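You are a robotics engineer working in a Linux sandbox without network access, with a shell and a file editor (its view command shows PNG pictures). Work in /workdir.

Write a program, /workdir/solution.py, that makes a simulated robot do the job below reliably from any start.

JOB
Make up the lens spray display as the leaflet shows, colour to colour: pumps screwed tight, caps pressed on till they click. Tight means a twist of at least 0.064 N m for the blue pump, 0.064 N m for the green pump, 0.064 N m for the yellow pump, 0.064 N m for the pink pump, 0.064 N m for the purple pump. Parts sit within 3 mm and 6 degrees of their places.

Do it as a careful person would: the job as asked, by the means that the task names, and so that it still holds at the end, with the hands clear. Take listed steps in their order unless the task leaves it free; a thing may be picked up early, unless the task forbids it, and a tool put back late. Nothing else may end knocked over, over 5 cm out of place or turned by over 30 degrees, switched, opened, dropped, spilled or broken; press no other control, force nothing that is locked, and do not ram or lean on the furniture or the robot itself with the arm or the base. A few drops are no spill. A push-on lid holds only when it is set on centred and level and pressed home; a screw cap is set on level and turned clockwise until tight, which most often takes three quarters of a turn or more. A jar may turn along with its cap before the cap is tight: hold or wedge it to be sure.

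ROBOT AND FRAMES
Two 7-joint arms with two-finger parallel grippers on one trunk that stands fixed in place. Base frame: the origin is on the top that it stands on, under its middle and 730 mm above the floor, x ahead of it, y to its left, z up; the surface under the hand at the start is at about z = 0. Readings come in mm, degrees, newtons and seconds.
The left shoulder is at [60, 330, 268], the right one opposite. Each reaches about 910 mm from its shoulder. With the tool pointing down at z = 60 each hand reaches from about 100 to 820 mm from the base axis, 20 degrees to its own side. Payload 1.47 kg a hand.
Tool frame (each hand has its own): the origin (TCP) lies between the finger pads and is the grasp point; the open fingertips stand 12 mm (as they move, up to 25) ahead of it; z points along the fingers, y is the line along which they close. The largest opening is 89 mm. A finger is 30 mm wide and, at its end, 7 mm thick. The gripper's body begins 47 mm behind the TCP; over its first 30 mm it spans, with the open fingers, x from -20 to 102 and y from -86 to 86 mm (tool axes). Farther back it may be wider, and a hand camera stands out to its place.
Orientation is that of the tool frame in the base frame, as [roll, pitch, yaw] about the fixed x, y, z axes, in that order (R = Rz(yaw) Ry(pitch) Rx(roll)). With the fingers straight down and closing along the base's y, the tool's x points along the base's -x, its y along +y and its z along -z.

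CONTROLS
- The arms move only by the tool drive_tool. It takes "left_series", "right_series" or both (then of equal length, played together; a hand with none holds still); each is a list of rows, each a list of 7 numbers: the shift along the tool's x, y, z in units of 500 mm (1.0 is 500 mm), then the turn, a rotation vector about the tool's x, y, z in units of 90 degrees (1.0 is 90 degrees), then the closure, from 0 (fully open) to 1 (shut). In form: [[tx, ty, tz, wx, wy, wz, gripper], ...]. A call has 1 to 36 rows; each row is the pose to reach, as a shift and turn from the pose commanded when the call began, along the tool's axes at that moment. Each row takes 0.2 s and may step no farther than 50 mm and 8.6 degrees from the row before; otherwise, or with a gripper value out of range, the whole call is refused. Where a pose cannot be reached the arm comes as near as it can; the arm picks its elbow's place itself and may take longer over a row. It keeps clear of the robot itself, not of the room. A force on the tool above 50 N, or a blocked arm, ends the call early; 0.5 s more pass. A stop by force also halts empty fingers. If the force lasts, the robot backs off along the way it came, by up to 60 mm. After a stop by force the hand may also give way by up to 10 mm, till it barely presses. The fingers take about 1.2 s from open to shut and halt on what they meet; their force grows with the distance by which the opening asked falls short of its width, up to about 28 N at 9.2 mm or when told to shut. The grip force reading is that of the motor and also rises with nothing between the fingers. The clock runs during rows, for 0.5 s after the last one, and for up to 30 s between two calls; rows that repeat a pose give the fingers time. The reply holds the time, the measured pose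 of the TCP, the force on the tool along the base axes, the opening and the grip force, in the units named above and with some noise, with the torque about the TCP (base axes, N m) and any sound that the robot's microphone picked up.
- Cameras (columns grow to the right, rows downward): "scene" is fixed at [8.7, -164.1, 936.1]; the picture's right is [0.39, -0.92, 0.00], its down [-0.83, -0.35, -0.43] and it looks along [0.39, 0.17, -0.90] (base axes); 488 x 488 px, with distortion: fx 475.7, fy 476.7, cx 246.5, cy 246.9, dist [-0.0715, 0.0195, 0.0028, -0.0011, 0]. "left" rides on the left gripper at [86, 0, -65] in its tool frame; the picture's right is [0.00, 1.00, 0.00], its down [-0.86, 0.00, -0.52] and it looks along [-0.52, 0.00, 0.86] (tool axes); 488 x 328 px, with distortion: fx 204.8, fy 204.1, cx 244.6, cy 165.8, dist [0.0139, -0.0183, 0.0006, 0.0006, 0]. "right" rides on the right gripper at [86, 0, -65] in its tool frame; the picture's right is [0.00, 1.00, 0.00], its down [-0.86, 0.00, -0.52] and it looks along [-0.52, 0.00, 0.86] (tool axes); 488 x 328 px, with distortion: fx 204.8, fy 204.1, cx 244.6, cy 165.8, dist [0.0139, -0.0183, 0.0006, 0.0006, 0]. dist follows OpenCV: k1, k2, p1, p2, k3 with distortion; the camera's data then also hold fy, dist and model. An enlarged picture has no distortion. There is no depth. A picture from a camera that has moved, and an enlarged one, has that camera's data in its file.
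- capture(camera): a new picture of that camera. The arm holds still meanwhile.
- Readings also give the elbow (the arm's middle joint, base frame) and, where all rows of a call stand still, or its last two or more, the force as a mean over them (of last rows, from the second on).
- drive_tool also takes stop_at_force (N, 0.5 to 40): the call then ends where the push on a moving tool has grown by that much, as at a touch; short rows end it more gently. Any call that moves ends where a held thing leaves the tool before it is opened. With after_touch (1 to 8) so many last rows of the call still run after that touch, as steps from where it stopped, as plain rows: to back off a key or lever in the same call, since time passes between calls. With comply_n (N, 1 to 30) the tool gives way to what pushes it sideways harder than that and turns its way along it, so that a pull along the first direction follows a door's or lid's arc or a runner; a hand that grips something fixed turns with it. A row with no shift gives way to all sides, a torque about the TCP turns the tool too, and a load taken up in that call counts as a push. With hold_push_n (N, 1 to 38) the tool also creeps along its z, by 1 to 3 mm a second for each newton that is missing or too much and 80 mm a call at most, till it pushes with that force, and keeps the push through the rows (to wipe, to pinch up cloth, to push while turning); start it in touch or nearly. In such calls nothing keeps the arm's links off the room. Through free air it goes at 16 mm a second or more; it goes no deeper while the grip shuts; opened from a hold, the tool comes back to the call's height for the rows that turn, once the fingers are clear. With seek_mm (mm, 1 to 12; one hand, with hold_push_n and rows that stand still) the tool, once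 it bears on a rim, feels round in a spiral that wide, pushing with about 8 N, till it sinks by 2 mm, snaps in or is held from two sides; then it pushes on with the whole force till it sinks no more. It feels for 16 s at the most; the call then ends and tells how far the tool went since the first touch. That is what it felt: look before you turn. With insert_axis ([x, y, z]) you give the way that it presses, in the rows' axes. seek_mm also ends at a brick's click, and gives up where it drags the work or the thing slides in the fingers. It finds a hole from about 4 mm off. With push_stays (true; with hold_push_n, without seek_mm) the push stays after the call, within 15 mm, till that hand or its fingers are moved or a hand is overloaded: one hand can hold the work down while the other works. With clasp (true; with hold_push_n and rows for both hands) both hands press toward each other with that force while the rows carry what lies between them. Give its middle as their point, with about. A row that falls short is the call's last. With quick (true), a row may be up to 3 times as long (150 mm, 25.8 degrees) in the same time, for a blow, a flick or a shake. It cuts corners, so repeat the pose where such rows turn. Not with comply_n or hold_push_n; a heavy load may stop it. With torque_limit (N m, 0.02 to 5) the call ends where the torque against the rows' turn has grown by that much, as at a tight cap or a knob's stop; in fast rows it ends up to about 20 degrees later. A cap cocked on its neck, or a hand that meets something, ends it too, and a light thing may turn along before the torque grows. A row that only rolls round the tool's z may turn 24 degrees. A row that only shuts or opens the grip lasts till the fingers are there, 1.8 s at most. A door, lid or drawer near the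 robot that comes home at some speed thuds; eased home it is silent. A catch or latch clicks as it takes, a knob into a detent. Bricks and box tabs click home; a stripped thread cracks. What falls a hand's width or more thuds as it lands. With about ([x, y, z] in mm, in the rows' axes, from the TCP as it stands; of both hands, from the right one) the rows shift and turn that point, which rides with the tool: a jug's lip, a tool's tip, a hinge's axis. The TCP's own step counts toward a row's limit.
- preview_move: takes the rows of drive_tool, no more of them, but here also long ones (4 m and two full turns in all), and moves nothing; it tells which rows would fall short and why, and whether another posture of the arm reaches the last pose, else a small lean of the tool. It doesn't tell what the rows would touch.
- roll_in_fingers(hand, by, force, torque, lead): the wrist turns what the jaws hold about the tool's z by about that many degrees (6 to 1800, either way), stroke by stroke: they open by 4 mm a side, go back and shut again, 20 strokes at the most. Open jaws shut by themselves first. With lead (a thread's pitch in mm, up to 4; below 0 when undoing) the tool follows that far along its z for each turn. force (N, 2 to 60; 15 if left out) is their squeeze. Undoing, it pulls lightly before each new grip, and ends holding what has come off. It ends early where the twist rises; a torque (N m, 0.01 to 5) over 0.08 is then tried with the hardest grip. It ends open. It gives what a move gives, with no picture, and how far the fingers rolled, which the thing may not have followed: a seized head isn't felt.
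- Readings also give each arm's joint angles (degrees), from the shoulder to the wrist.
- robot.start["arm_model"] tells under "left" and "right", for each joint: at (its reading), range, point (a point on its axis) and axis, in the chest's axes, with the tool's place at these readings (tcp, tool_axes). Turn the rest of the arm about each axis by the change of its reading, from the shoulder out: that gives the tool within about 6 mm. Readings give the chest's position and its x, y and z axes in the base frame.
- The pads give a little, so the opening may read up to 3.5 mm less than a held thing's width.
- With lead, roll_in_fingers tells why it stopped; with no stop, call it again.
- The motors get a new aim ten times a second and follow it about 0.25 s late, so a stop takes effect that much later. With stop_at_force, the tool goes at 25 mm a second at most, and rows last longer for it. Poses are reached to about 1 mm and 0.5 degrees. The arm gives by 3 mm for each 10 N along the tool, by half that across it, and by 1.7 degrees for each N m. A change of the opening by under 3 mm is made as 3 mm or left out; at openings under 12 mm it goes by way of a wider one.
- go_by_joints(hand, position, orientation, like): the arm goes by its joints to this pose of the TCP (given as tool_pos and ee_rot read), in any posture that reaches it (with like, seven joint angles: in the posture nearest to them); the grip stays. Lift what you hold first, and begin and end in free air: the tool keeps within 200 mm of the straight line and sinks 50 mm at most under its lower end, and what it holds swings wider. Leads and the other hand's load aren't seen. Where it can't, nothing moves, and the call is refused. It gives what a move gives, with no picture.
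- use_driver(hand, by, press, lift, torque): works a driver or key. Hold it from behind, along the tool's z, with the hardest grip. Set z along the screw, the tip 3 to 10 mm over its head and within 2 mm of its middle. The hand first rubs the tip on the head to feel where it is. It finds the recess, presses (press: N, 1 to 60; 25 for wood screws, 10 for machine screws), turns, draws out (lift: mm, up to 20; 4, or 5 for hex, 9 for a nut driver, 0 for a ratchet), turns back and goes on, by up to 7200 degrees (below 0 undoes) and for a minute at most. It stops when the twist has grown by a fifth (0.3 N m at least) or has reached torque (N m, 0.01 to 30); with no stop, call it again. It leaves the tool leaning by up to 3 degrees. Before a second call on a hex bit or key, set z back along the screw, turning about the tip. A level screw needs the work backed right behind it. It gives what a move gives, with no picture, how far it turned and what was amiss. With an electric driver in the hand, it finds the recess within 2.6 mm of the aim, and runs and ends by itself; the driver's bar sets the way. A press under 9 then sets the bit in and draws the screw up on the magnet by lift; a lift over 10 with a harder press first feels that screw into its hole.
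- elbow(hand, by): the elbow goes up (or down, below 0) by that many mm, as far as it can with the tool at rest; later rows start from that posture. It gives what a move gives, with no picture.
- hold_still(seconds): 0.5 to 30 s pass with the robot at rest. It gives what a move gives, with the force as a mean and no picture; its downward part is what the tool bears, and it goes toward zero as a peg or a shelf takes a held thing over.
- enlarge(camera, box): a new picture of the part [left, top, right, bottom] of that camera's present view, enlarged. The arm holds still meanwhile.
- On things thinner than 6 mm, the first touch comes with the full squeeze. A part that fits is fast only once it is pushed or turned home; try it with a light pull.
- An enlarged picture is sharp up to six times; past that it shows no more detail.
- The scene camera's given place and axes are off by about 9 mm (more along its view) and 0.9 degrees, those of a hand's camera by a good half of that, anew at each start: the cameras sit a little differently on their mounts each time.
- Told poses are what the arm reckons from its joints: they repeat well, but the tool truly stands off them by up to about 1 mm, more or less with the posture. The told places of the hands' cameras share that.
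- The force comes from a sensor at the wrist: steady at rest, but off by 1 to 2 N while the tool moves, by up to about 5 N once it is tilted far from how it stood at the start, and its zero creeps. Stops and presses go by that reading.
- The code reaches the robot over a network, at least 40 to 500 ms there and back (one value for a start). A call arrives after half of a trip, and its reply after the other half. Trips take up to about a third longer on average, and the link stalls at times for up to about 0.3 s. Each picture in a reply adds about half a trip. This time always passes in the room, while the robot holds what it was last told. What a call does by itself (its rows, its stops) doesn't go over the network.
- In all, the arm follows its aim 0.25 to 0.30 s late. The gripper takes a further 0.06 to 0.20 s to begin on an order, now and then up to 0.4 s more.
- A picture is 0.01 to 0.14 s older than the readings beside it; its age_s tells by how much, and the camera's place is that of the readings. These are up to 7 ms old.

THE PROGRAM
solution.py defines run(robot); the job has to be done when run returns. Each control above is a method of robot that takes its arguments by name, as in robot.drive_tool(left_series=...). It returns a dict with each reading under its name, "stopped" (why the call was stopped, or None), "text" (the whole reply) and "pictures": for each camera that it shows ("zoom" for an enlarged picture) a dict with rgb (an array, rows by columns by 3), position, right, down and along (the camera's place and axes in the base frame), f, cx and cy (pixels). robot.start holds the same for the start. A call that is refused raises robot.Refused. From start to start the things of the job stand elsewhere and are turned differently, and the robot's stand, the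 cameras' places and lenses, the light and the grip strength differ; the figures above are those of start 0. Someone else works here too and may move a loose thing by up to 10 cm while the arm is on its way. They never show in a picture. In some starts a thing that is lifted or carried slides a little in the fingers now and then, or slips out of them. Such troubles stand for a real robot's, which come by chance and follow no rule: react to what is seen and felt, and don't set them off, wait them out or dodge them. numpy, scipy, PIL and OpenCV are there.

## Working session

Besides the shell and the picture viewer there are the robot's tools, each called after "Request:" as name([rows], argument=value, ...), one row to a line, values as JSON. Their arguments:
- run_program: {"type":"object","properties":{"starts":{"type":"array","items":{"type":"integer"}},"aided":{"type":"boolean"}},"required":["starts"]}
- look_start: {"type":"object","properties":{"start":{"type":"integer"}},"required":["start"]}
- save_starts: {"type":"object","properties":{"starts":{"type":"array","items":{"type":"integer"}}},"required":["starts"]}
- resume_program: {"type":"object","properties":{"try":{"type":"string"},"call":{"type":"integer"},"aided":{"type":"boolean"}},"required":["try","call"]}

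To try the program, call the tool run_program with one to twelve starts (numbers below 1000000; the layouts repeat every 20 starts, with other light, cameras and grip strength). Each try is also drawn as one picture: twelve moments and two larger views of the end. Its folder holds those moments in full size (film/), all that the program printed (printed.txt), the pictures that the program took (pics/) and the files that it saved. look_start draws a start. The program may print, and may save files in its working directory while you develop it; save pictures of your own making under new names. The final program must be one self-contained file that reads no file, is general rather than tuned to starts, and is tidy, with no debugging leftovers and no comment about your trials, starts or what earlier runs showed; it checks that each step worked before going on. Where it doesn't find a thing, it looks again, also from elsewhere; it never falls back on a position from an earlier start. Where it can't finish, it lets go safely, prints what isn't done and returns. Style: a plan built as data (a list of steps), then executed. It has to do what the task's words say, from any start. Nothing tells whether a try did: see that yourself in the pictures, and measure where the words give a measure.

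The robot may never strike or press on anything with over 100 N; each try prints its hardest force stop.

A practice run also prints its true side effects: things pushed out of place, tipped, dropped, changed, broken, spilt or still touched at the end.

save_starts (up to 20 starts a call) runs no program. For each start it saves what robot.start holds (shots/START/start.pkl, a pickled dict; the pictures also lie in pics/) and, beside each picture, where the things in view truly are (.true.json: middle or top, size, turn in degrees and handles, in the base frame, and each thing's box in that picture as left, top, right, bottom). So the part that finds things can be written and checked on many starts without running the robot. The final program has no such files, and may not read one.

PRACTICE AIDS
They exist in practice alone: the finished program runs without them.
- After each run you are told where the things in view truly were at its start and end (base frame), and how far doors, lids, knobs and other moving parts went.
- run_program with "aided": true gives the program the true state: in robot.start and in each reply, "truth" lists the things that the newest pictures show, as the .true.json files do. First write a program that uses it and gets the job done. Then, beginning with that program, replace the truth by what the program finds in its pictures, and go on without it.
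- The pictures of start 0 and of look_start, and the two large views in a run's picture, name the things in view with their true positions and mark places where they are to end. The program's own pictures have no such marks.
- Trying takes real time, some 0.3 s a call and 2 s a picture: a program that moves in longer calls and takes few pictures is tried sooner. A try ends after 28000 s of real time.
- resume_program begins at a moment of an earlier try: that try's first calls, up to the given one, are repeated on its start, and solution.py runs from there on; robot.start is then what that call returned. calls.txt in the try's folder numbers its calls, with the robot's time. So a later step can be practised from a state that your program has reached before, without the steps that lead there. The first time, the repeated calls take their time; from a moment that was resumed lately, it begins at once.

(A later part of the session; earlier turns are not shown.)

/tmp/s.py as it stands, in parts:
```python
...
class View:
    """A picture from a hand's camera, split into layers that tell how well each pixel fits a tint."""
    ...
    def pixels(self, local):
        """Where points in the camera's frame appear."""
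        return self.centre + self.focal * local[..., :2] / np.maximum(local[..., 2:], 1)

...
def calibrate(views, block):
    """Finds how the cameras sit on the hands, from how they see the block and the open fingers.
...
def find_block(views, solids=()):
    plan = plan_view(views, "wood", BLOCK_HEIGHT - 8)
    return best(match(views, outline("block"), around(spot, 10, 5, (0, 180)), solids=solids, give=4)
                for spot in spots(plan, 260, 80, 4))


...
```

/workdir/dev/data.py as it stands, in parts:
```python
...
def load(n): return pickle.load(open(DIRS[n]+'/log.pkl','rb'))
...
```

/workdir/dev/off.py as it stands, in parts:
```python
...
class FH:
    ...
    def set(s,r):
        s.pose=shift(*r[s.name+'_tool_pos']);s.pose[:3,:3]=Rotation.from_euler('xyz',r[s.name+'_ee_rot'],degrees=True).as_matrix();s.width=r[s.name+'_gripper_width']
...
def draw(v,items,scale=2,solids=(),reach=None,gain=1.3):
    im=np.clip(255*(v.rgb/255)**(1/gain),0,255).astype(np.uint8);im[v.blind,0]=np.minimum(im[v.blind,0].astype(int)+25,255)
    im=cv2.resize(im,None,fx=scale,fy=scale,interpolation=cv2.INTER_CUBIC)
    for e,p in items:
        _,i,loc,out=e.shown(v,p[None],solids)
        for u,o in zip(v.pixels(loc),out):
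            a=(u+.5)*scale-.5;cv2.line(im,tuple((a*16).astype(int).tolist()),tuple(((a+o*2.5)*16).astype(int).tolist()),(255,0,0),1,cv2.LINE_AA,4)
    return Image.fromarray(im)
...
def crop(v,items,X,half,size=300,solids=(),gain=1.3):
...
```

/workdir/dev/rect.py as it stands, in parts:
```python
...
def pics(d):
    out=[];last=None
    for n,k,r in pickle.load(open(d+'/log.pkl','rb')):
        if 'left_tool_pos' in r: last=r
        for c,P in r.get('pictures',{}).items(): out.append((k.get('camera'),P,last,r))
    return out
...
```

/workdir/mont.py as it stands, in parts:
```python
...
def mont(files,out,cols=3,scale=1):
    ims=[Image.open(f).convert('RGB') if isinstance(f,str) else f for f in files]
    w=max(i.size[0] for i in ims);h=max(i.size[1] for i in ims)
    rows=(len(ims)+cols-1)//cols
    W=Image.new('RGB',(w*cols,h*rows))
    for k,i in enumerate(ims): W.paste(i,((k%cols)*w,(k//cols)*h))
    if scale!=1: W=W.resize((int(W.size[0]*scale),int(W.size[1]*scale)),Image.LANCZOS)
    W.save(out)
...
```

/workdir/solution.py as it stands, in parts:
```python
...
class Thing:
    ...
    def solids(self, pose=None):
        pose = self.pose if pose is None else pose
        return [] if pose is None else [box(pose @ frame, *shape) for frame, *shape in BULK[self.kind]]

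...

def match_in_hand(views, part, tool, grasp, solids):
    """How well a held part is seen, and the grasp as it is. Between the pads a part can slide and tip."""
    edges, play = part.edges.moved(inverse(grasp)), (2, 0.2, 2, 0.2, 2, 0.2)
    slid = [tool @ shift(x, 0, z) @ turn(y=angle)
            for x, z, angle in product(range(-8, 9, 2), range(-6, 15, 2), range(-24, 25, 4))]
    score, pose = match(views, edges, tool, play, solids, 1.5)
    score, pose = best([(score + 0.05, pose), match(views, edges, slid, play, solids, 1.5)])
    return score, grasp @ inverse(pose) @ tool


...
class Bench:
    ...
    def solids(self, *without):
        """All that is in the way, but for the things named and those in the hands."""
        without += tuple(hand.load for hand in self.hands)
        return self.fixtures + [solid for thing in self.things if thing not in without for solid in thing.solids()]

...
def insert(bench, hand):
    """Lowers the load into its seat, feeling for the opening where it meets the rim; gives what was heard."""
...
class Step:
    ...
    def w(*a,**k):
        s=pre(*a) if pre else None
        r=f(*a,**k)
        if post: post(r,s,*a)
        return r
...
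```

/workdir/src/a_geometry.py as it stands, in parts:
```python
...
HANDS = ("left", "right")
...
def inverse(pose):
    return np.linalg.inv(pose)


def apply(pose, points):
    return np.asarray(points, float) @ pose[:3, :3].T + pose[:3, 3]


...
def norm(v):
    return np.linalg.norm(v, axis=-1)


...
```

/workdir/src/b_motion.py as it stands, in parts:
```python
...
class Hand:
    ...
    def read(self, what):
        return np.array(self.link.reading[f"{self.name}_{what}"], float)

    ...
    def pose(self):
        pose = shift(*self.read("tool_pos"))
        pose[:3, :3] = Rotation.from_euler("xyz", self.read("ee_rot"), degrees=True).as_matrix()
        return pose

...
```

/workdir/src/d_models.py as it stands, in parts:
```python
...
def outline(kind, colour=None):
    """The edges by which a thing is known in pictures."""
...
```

```bash
cd /workdir; cat mont.py dev/data.py; cat dev/dry.py | head -80
```

```text
import sys
from PIL import Image
def mont(files,out,cols=3,scale=1):
    ims=[Image.open(f).convert('RGB') if isinstance(f,str) else f for f in files]
    w=max(i.size[0] for i in ims);h=max(i.size[1] for i in ims)
    rows=(len(ims)+cols-1)//cols
    W=Image.new('RGB',(w*cols,h*rows))
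    for k,i in enumerate(ims): W.paste(i,((k%cols)*w,(k//cols)*h))
    if scale!=1: W=W.resize((int(W.size[0]*scale),int(W.size[1]*scale)),Image.LANCZOS)
    W.save(out)
if __name__=='__main__':
    mont(sys.argv[4:],sys.argv[1],int(sys.argv[2]),float(sys.argv[3]))
import pickle,glob,numpy as np
DIRS={int(d.split('start')[1]):d for d in sorted(glob.glob('/workdir/runs/02[234]_start*')) if not d.endswith('31')}
def load(n): return pickle.load(open(DIRS[n]+'/log.pkl','rb'))
def alltruth(L):
    t={}
    for n,k,r in L:
        for x in r.get('truth',[]): t[x['name']]=x
    return t
"""planner dry run on the surveyed layouts: kinematic fake robot, no pictures"""
exec(open('/workdir/dev/off.py').read())
from fake import Fake
import copy
WORLD=pickle.load(open('/workdir/dev/world.pkl','rb'))
V='-v' in sys.argv
def dry(n,world=None):
    th,cl=world or WORLD[n];st=copy.deepcopy({k:v for k,v in load(n)[0][2].items() if k!='pictures'});F=Fake(globals(),st);state={'turn':0,'w':0};notes=[]
    d0=F.drive_tool
    def drive(**k):
        h='left' if 'left_series' in k else 'right';F.r['stopped']=None;F.r['text']='heard: snap'
        if 'torque_limit' in k:
            state['turn']+=k[h+'_series'][-1][5]*90
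        if 'hold_push_n' in k and 'torque_limit' in k and state['turn']>750: F.r['stopped']='torque';state['turn']=0
        d0(**k)
        F.r[h+'_gripper_width']=max(F.r[h+'_gripper_width'],state['w']);r=dict(F.r);F.r['stopped']=None;return r
    F.drive_tool=drive
    B=Bench(F);g=globals()
    def survey_(b,*_):
        for hand in b.hands:
            if hand.pose[2,3]<310: hand.rise(320-hand.pose[2,3])
            hand.mount=shift(86,0,-65)
        b.park(b.hands[1]);list(b.tour())
        b.fixtures=MAST+[(*s[:2],False) for s in cl]
        for k,c,p in th:
            if k=='leaflet': b.fixtures=b.fixtures+Thing(k).solids(p)
            else:
                t=b.parts.get((k,c)) or getattr(b,k);t.pose,t.lost=p,False
        b.holder_home=b.holder.pose
    Bench.look=lambda *a:[];Bench.enlarge=lambda *a:0;Bench.refind=lambda *a:1;Bench.watch=lambda *a:0
    g['check_grasp']=lambda *a:0;g['sight_block']=lambda b,v:b.block.pose;g['offset_from']=lambda *a:(1,0)
    def wrapf(name,pre=None,post=None):
        f=g.setdefault('_o_'+name,g[name])
        def w(*a,**k):
            pre and pre(*a);r=f(*a,**k);post and post(r,*a);return r
        w.__name__=name;g[name]=w
    def lam(T): return round(float(np.degrees(np.arccos(np.clip(-T[2,2],-1,1)))))
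    def pre_take(b,way,t,*o):
        state['w']=GRIPS[t.kind].width;P=t.pose@way.grasp;Q=way.goal@way.grasp
        gap=lambda T:round(float(b.space(way.hand,state['w']+6,t).hand_gap([T])[0]),1)
        if V or gap(P)<4 or gap(Q)<4 or lam(Q)>65 or (t.kind!='pump' and lam(P)>30): notes.append(f'{t}:{way.hand.name[0]} {lam(P)}/{lam(Q)} g{gap(P)}/{gap(Q)}')
    wrapf('take',pre_take)
    wrapf('lay_aside',None,lambda r,b,p,*a:r and notes.append(f'ASIDE {p}'))
    wrapf('slide_holder',lambda b,goal:notes.append(f'SLIDE {(goal-b.holder.pose)[:2,3].round()}'))
    def post_stroke(r,b,p):
        state['w']=23
        if r[2]<200 or V: notes.append(f'stroke {p} {r[2]}')
    wrapf('screwing_stroke',None,post_stroke)
    plan=make_plan();plan[0].action=survey_
    for s in plan:
        def mk(f,s):
            def a(*x):
                try: f(*x)
                except Trouble as e: notes.append(f'!{s}: {e}');raise
            a.__name__=f.__name__;return a
        s.action=mk(s.action,s)
    t0=time.time();un=execute(B,plan)
    print(n,f'cpu {time.time()-t0:.0f} sim {F.r["t"]:.0f}','UNDONE '+str([f'{s}: {s.trouble}' for s in un]) if un else 'ok','|','; '.join(notes)[:900],flush=True)
if __name__=='__main__':
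    for n in [int(a) for a in sys.argv[1:] if a.isdigit()] or WORLD: dry(n)
```

```bash
cd /workdir; cat > dev/rep.py <<'EOF'
"""views of a traced run (rgb from the PNGs), cameras calibrated as in the run"""
exec(open('/workdir/dev/off.py').read())
import os
def runlog(d):
    L=pickle.load(open(f'/workdir/runs/{d}/log.pkl','rb'))
    return L
def view_at(d,L,i,H):
    """i: call number (1-based)"""
    a,k,r=L[i];last=next(L[j][2] for j in range(i,-1,-1) if not isinstance(L[j][2],str) and 'left_tool_pos' in L[j][2])
    h=H[k['camera']];h.set(last);name,p=list(r['pictures'].items())[0]
    fs=glob.glob(f'/workdir/runs/{d}/pics/{i:03d}_{name}.png')
    p=dict(p,rgb=np.array(Image.open(fs[0]).convert('RGB')))
    v=View(p,h);v.box=k.get('box');v.i=i;v.truth={t['name']:t for t in r.get('truth',[])};return v
def shots(L): return [i for i,(a,k,r) in enumerate(L) if a in('capture','enlarge') and not isinstance(r,str) and k['camera']!='scene']
def opened(d):
    L=runlog(d);H={n:FH(n) for n in HANDS};c=f'/tmp/cal_{d}.pkl'
    if os.path.exists(c):
        m,blk=pickle.load(open(c,'rb'))
        for n in H: H[n].mount,H[n].cast=m[n]
    else:
        V=[view_at(d,L,i,H) for i in shots(L)[:24]]
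        blk=calibrate(V,find_block(V)[1]);pickle.dump(({n:(H[n].mount,H[n].cast) for n in H},blk),open(c,'wb'))
    return L,H,blk
EOF
cat > /tmp/a.py <<'EOF'
exec(open('/workdir/dev/rep.py').read())
d='026_start25';L,H,blk=opened(d)
print([i for i in shots(L) if i>128][:60])
ims=[]
for i in (138,163,165,166,224,226,227,264,266,267):
    if i in shots(L): ims.append(draw(view_at(d,L,i,H),[],1))
    else: print('no',i)
mont(ims,'/tmp/m.png',3)
print(L[138][2]['truth'][0])
EOF
python3 /tmp/a.py
```

```text
Traceback (most recent call last):
  File "/tmp/a.py", line 2, in <module>
    d='026_start25';L,H,blk=opened(d)
                            ~~~~~~^^^
  File "<string>", line 21, in opened
  File "<string>", line 12, in view_at
IndexError: list index out of range
```

```bash
cd /workdir; ls runs/026_start25/pics | head -30; head -20 runs/026_start25/calls.txt | cut -c1-150; python3 -c "
import pickle
L=pickle.load(open('runs/026_start25/log.pkl','rb'))
for i,(a,k,r) in enumerate(L[:14]): print(i,a,list(r.get('pictures',{})))
"
```

```text
000_left.json
000_left.png
000_right.json
000_right.png
000_scene.json
000_scene.png
006_left.json
006_left.png
007_zoom.json
007_zoom.png
008_zoom.json
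008_zoom.png
011_left.json
011_left.png
012_zoom.json
012_zoom.png
013_zoom.json
013_zoom.png
016_left.json
016_left.png
017_zoom.json
017_zoom.png
018_zoom.json
018_zoom.png
021_left.json
021_left.png
022_zoom.json
022_zoom.png
023_zoom.json
023_zoom.png
1 0.8 s drive_tool
2 2.1 s drive_tool
3 8.1 s go_by_joints
4 10.5 s go_by_joints
5 10.6 s capture
6 10.9 s enlarge
7 11.1 s enlarge
8 18.4 s go_by_joints
9 18.5 s capture
10 18.7 s enlarge
11 18.9 s enlarge
12 25.3 s go_by_joints
13 25.5 s capture
14 25.7 s enlarge
15 25.9 s enlarge
16 31.4 s go_by_joints
17 31.5 s capture
18 31.7 s enlarge
19 31.9 s enlarge
20 37.4 s go_by_joints
0 start []
1 drive_tool []
2 drive_tool []
3 go_by_joints []
4 go_by_joints []
5 capture ['left']
6 enlarge ['zoom']
7 enlarge ['zoom']
8 go_by_joints []
9 capture ['left']
10 enlarge ['zoom']
11 enlarge ['zoom']
12 go_by_joints []
13 capture ['left']
```

```bash
cd /workdir; python3 - <<'EOF'
import re
s=open('dev/rep.py').read()
s=s.replace("""    fs=glob.glob(f'/workdir/runs/{d}/pics/{i:03d}_{name}.png')
""","""    allf=sorted([f for f in glob.glob(f'/workdir/runs/{d}/pics/*.png') if not os.path.basename(f).startswith('000')],key=lambda f:int(os.path.basename(f).split('_')[0]))
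    n=sum(len(x[2].get('pictures',{})) for x in L[1:i] if not isinstance(x[2],str))
    fs=[allf[n]];assert fs[0].endswith(name+'.png'),(fs,name)
""")
open('dev/rep.py','w').write(s)
EOF
python3 /tmp/a.py
```

```text
[131, 132, 138, 141, 148, 149, 150, 152, 153, 154, 157, 158, 163, 165, 166, 172, 173, 189, 190, 193, 194, 199, 201, 208, 209, 210, 212, 213, 214, 217, 218, 224, 226, 227, 234, 235, 241, 242, 245, 246, 254, 258, 259, 264, 266, 267, 275, 276, 283, 284, 290, 293, 300, 301, 302, 304, 305, 306, 309, 310]
{'name': 'counter block', 'centre': [380.0, 20.0, 14.0], 'size': [260.0, 80.0, 28.0], 'yaw': -90.0, 'tilt': 0, 'foot_top_z': [0.0, 28.0]}
```

View /tmp/m.png

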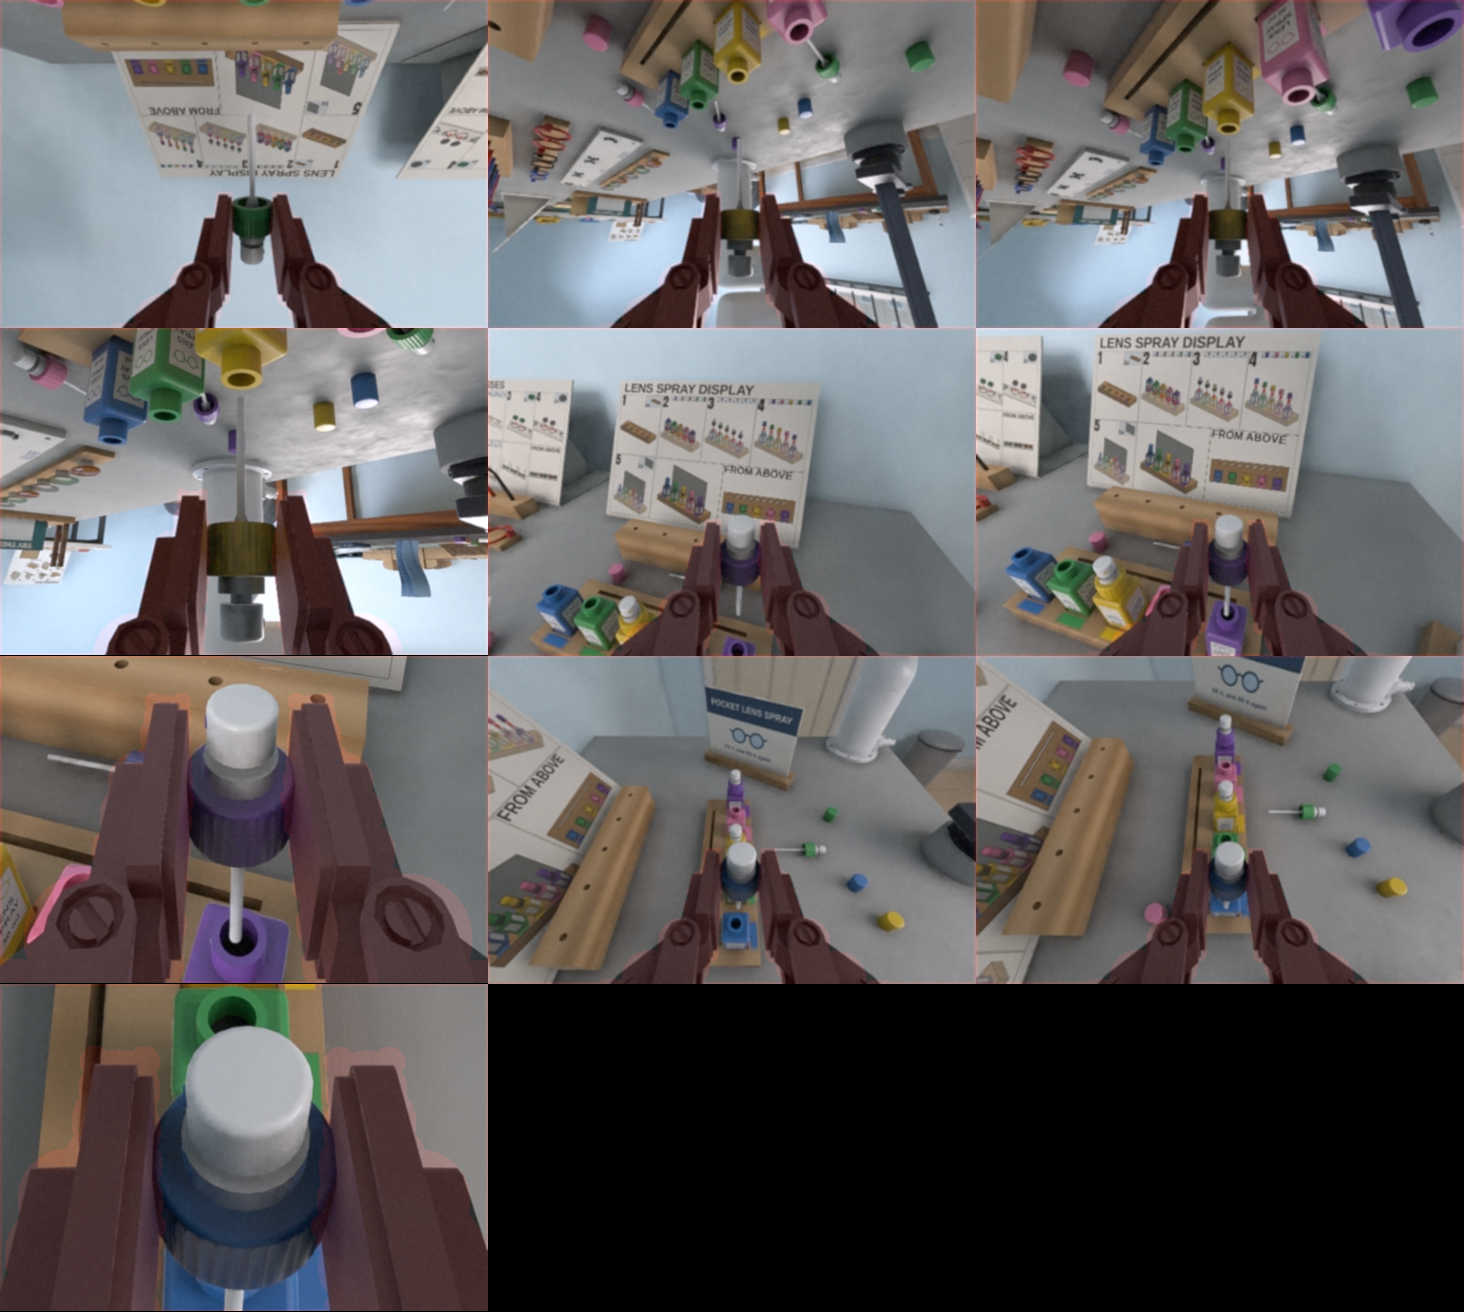

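```bash
cd /workdir; cat > dev/slips.py <<'EOF'
"""truth of held things in the tool frame, and jumps of resting things"""
import sys,pickle,numpy as np
from scipy.spatial.transform import Rotation as R
np.set_printoptions(precision=1,suppress=True,linewidth=200)
def tool(r,h):
    T=np.eye(4);T[:3,3]=r[h+'_tool_pos'];T[:3,:3]=R.from_euler('xyz',r[h+'_ee_rot'],degrees=True).as_matrix();return T
for d in sys.argv[1:]:
    L=pickle.load(open(d+'/log.pkl','rb'));TR={};held={};last=L[0][2];print(d)
    for i,(a,k,r) in enumerate(L):
        if isinstance(r,str): continue
        if 'left_tool_pos' in r: last=r
        new={t['name']:t for t in r.get('truth',[])} if 'pictures' in r and r['pictures'] else {}
        for n,t in new.items():
            if n in TR and n not in [x[0] for x in held.values()] and not TR[n].get('h') and np.linalg.norm(np.subtract(t['centre'],TR[n]['centre']))>6: print('   ',i,'JUMP',n,TR[n]['centre'],t['centre'])
        TR.update(new)
        for h in('left','right'):
            rows=k.get(h+'_series')
            if rows:
                g=rows[-1][6]
                if g>.999 and h not in held:
                    T=tool(r,h);c=min((t for t in TR.values()),key=lambda t:np.linalg.norm(np.array(t['centre'])-T[:3,3])-40*('card' in t['name']))
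                    held[h]=(c['name'],np.linalg.inv(T)@np.r_[c['centre'],1],[],i)
                elif g<.999 and h in held:
                    n,c0,o,i0=held.pop(h);TR[n]=dict(TR[n],h=1)
                    if o: print(i0,n,h[0],' '.join(o))
            if h in held and held[h][0] in new and a=='capture':
                n,c0,o,i0=held[h];o.append(str(((np.linalg.inv(tool(last,h))@np.r_[new[n]['centre'],1])-c0)[[0,2]]).replace(' ',',').replace(',,',',').replace('[,','['))
EOF
python3 dev/slips.py runs/026_start2[025] runs/026_start30 | cut -c1-170
```

```text
runs/026_start20
41 blue bottle l [-0.1,1.,] [-0.,,0.5]
58 green bottle l [-1.1,0.9] [-1.3,1.,]
77 yellow bottle l [-0.1,0.9] [0.1,0.1]
97 pink bottle r [-0.3,0.8] [-0.8,0.5]
116 purple bottle r [-1.3,-0.,] [-1.2,0.2]
137 blue pump l [-0.5,-0.4] [-0.4,0.4]
174 green pump r [-1.,,0.2] [-1.7,0.3]
199 yellow pump l [0.3,0.4] [0.2,0.4]
229 pink pump r [0.1,0.8] [-0.2,0.3]
266 purple pump r [-0.3,-0.,] [0.1,0.1]
runs/026_start22
41 blue bottle l [1.3,0.8] [1.3,0.3]
60 green bottle l [-0.5,0.2] [0.1,0.7]
79 yellow bottle l [0.7,0.8] [-0.1,0.5]
98 pink bottle l [-0.2,-0.,] [-0.2,0.8]
115 purple bottle l [-1.3,0.7] [-1.1,1.1]
134 blue pump l [-1.,1.] [-0.6,0.5]
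168 green pump r [-1.1,0.2] [-0.4,-0.2]
206 yellow pump r [0.6,1.,] [0.6,0.7]
runs/026_start25
41 blue bottle l [-0.1,0.2] [-0.3,0.8]
58 green bottle l [0.3,0.6] [-0.1,1.,]
77 yellow bottle l [-0.1,0.1] [0.3,-0.2]
96 pink bottle l [-0.9,0.5] [-1.,,0.2]
115 purple bottle l [0.,0.8] [-0.2,0.4]
134 green pump l [-0.6,0.5] [0.,0.6]
160 yellow pump l [-1.,,0.2] [-0.5,0.1]
196 pink pump l [-0.3,0.2] [-0.7,0.3]
220 purple pump l [-0.5,0.4] [0.5,0.5]
261 blue pump l [0.2,0.4] [0.6,-0.3]
286 green pump l [0.5,-1.5] [1.,-1.4]
runs/026_start30
40 blue bottle l [-0.5,4.9] [-0.2,5.2]
59 green bottle l [-0.9,0.3] [-0.6,0.9]
78 yellow bottle l [-0.2,1.6] [-0.2,0.1]
98 pink bottle r [0.6,0.3] [0.6,-0.2]
117 purple bottle r [-0.6,0.2] [-1.4,0.1]
137 blue pump r [0.2,-0.6] [0.5,-0.3]
174 green pump r [0.3,1.,] [-0.1,-0.3] [-0.3,-0.2] [0.,0.5] [-0.7,0.1]
213 yellow pump r [-0.3,0.2] [-0.1,-0.1]
244 pink pump r [-0.1,1.1] [0.1,1.,]
272 purple pump r [0.7,0.6] [1.,0.5]
297 green pump l [0.1,-1.7] [-0.,-1.6]
334 pink pump r [0.1,-0.7] [0.4,-0.1]
372 purple pump r [-0.1,-1.2] [-0.4,-0.8]
409 green pump r [-0.,-0.5] [0.2,-0.7] [0.,-0.5] [-0.2,-0.8] [-0.3,-0.9]
448 green pump r [0.4,-0.8] [-0.4,-0.5]
```

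```bash
cd /workdir; cat > dev/replay.py <<'EOF'
"""replays a run's replies to its own solution.py; hook(ns) may wrap functions"""
import pickle,glob,os,numpy as np
from PIL import Image
class End(BaseException): pass
class Player:
    class Refused(Exception): pass
    def __init__(s,d,upto=10**9):
        s.L=pickle.load(open(f'/workdir/runs/{d}/log.pkl','rb'));s.i=0;s.n=0;s.start=s.L[0][2];s.upto=min(upto,len(s.L)-1)
        s.files=sorted([f for f in glob.glob(f'/workdir/runs/{d}/pics/*.png') if not os.path.basename(f).startswith('000')],key=lambda f:int(os.path.basename(f).split('_')[0]))
    def __getattr__(s,name):
        def f(**k):
            s.i+=1
            if s.i>s.upto: raise End()
            a,k0,r=s.L[s.i]
            if a!=name: print('DIVERGED at',s.i,a,name);raise End()
            if isinstance(r,str): raise s.Refused(r)
            r=dict(r);pics={}
            for c,p in r.get('pictures',{}).items(): pics[c]=dict(p,rgb=np.array(Image.open(s.files[s.n]).convert('RGB')));s.n+=1
            r['pictures']=pics;return r
        return f
def replay(d,hook,upto=10**9,src=None):
    ns={'__name__':'builtins'};txt=src or open(f'/workdir/runs/{d}/solution.py').read();exec(compile(txt,'sol','exec'),ns)
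    ns['_save']=lambda:0;ns['print']=lambda *a,**k:0
    R=Player(d,upto);hook(ns,R)
    try: ns.get('_run',ns['run'])(R)
    except (End,SystemError): pass
    return ns,R
EOF
cat > /tmp/a.py <<'EOF'
import sys;sys.path.insert(0,'/workdir/dev')
from replay import *
for d in sys.argv[1:]:
    out=[];g0={}
    def hook(ns,R):
        ns['_wrap'](ns,'take',None,lambda r,s,b,w,t,*o:g0.__setitem__(0,w.hand.grasp.copy()))
        ns['_wrap'](ns,'match_in_hand',None,lambda r,s,v,p,tool,g,sol:out.append(dict(i=R.i,n=len(v),kind=p.kind,colour=p.colour,tool=tool,grasp=g0[0],solids=sol)))
        ns['_wrap'](ns,'offset_from',None,lambda r,s,b,v,p,pl:out.append(dict(i=R.i,n=len(v),kind='offset',part=(p.kind,p.colour),place=pl,block=b.block.pose,solids=b.solids(p),r=r,things=[(t.kind,t.colour,t.pose,t.base is b.block) for t in b.things])))
    replay(d,hook);pickle.dump(out,open(f'/tmp/held_{d}.pkl','wb'));print(d,len(out))
EOF
export OMP_NUM_THREADS=1; (python3 /tmp/a.py 026_start20 026_start25 &  python3 /tmp/a.py 026_start22 026_start30; wait)
```

```text
026_start20 40
026_start25 36
026_start22 91
026_start30 55
```

```bash
cd /workdir; cat > /tmp/hl.py <<'EOF'
exec(open('/workdir/dev/rep.py').read())
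def held(kind,runs=('026_start20','026_start22','026_start25','026_start30')):
    for d in runs:
        L,H,blk=opened(d)
        for e in pickle.load(open(f'/tmp/held_{d}.pkl','rb')):
            if e['kind']==kind:
                e['views']=[view_at(d,L,j,H) for j in range(e['i']-e['n']+1,e['i']+1)];e['d']=d;yield e
EOF
cat > /tmp/a.py <<'EOF'
exec(open('/tmp/hl.py').read())
ims=[]
for e in held('pump'):
    if e['n']==2:
        P=e['tool']@inverse(e['grasp']);im=draw(e['views'][1],[(outline('pump',e['colour']),P)],1.5);w,h=im.size
        ims.append(im.crop((w//2-140,0,w//2+140,h)))
print(len(ims));mont(ims[:18],'/tmp/m.png',6)
EOF
python3 /tmp/a.py
```

```text
28
```

View /tmp/m.png

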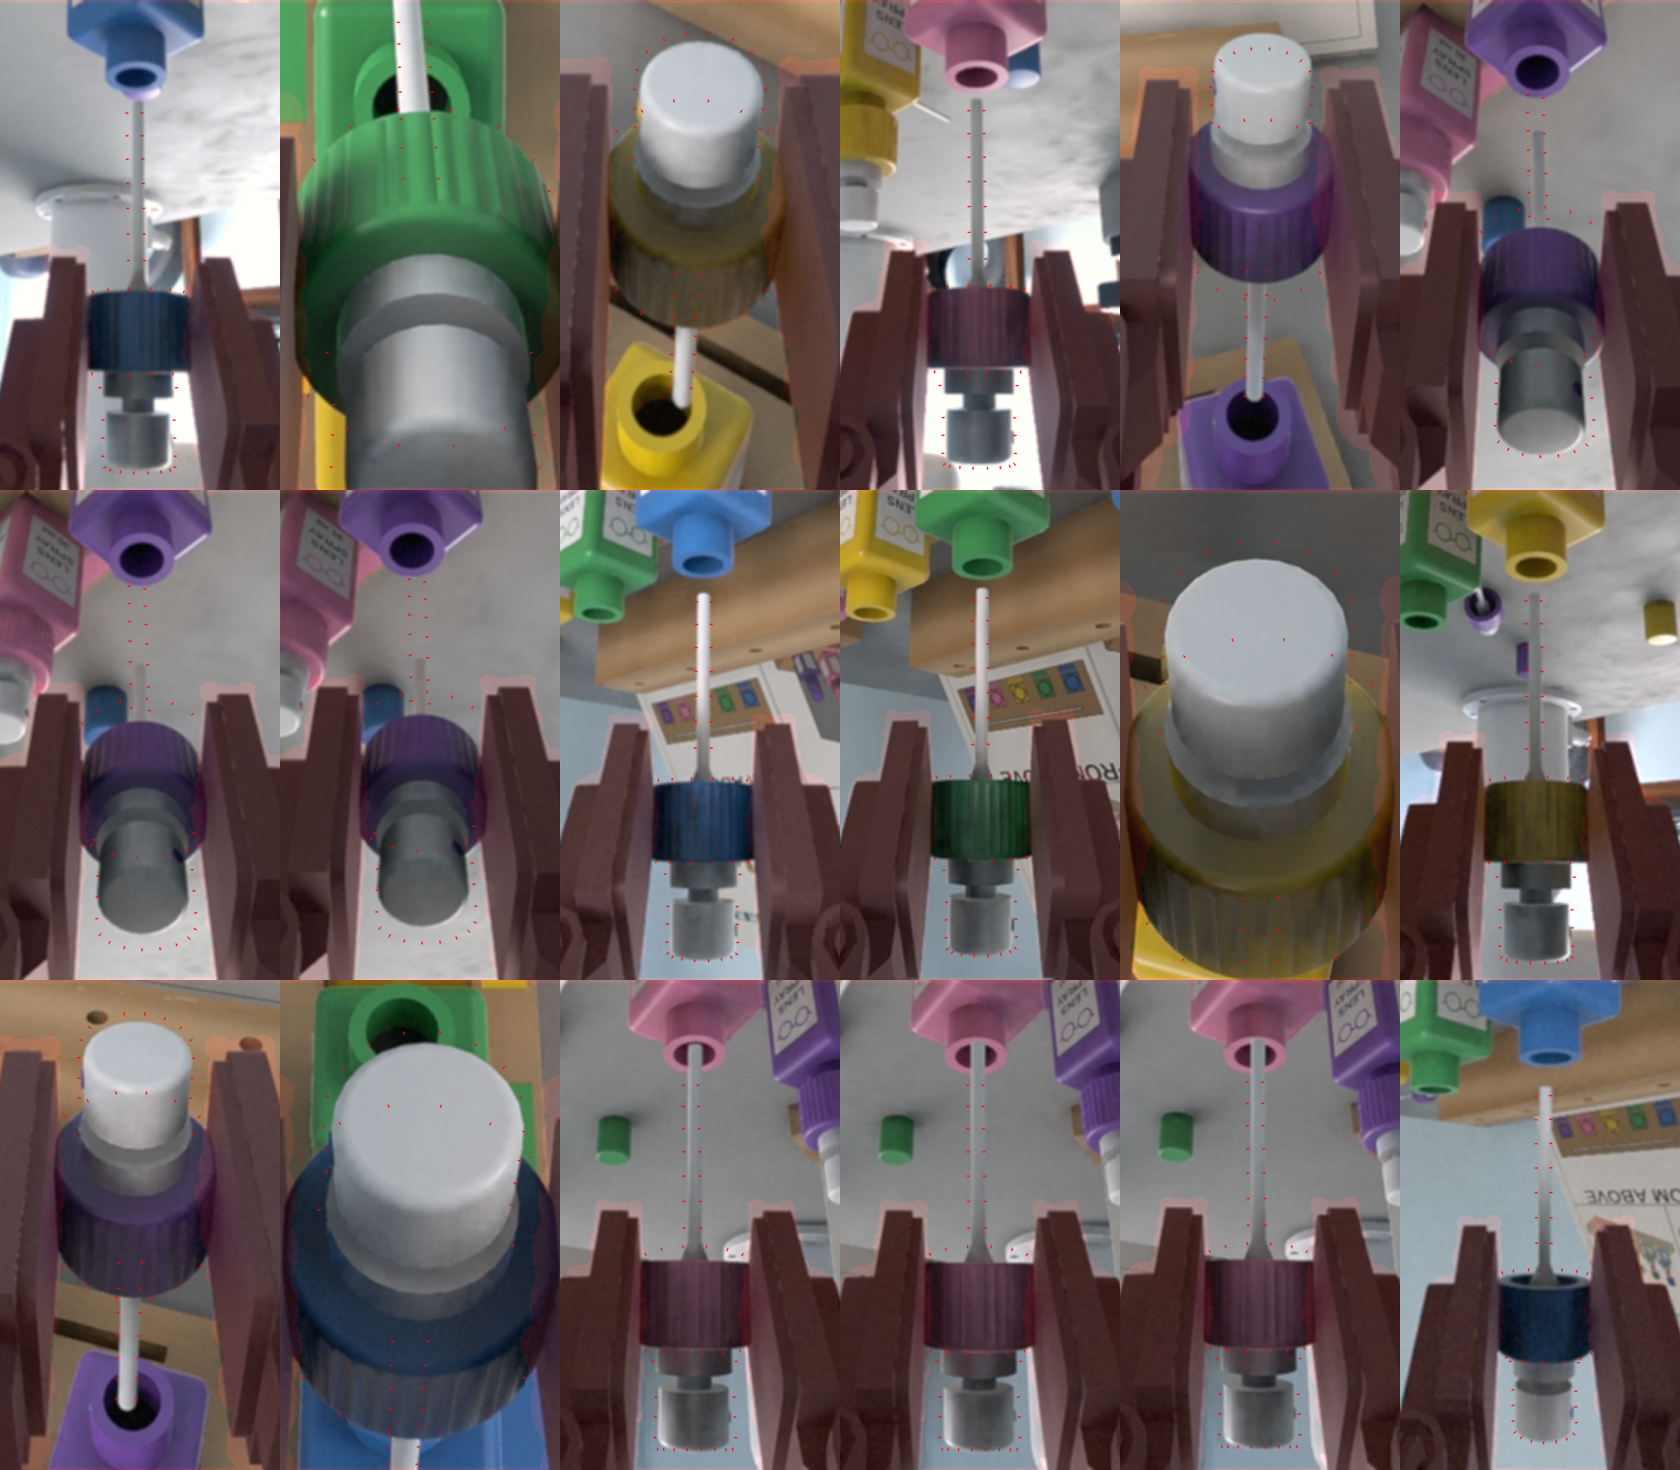

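```bash
cd /workdir; cat > /tmp/a.py <<'EOF'
exec(open('/tmp/hl.py').read())
ims=[]
for k,e in enumerate([e for e in held('pump') if e['n']==2]):
    if k in (0,3,8,9,11,17):
        v=e['views'][1];P=e['tool']@inverse(e['grasp']);eye=apply(inverse(P),v.pose[:3,3]);u=np.cross(eye,[0,0,1]);u/=norm(u)
        zs=np.arange(38,-53,-.1);rs=np.arange(-14,14,.1)
        pts=rs[None,:,None]*u+zs[:,None,None]*np.array([0,0,1.])
        px=v.pixels(apply(inverse(v.pose)@P,pts.reshape(-1,3))).reshape(len(zs),len(rs),2).astype(np.float32)
        im=np.clip(255*(cv2.remap(v.rgb,px,None,cv2.INTER_CUBIC).clip(0)/255)**.7,0,255).astype(np.uint8)
        for z in range(-50,38,5): im[int((38-z)*10),:12 if z%10 else 25]=(255,255,0)
        for z,r in ((0,11.7),(16,11.7),(21.3,7.8),(23.8,7.1),(34,7.1),(-48.5,1.5),(-20,1.5)):
            for s in(-1,1): cv2.drawMarker(im,(int(140+s*r*10),int((38-z)*10)),(255,0,0),cv2.MARKER_CROSS,7)
        ims.append(Image.fromarray(im));print(eye)
mont(ims,'/tmp/m.png',6)
EOF
python3 /tmp/a.py
```

```text
[-125.22   -6.2    14.58]
[-131.03   -3.86   19.14]
[-128.47    2.06    8.67]
[-131.99    0.5     7.17]
[-123.72   -3.95   14.93]
[-120.57   27.88  -17.98]
```

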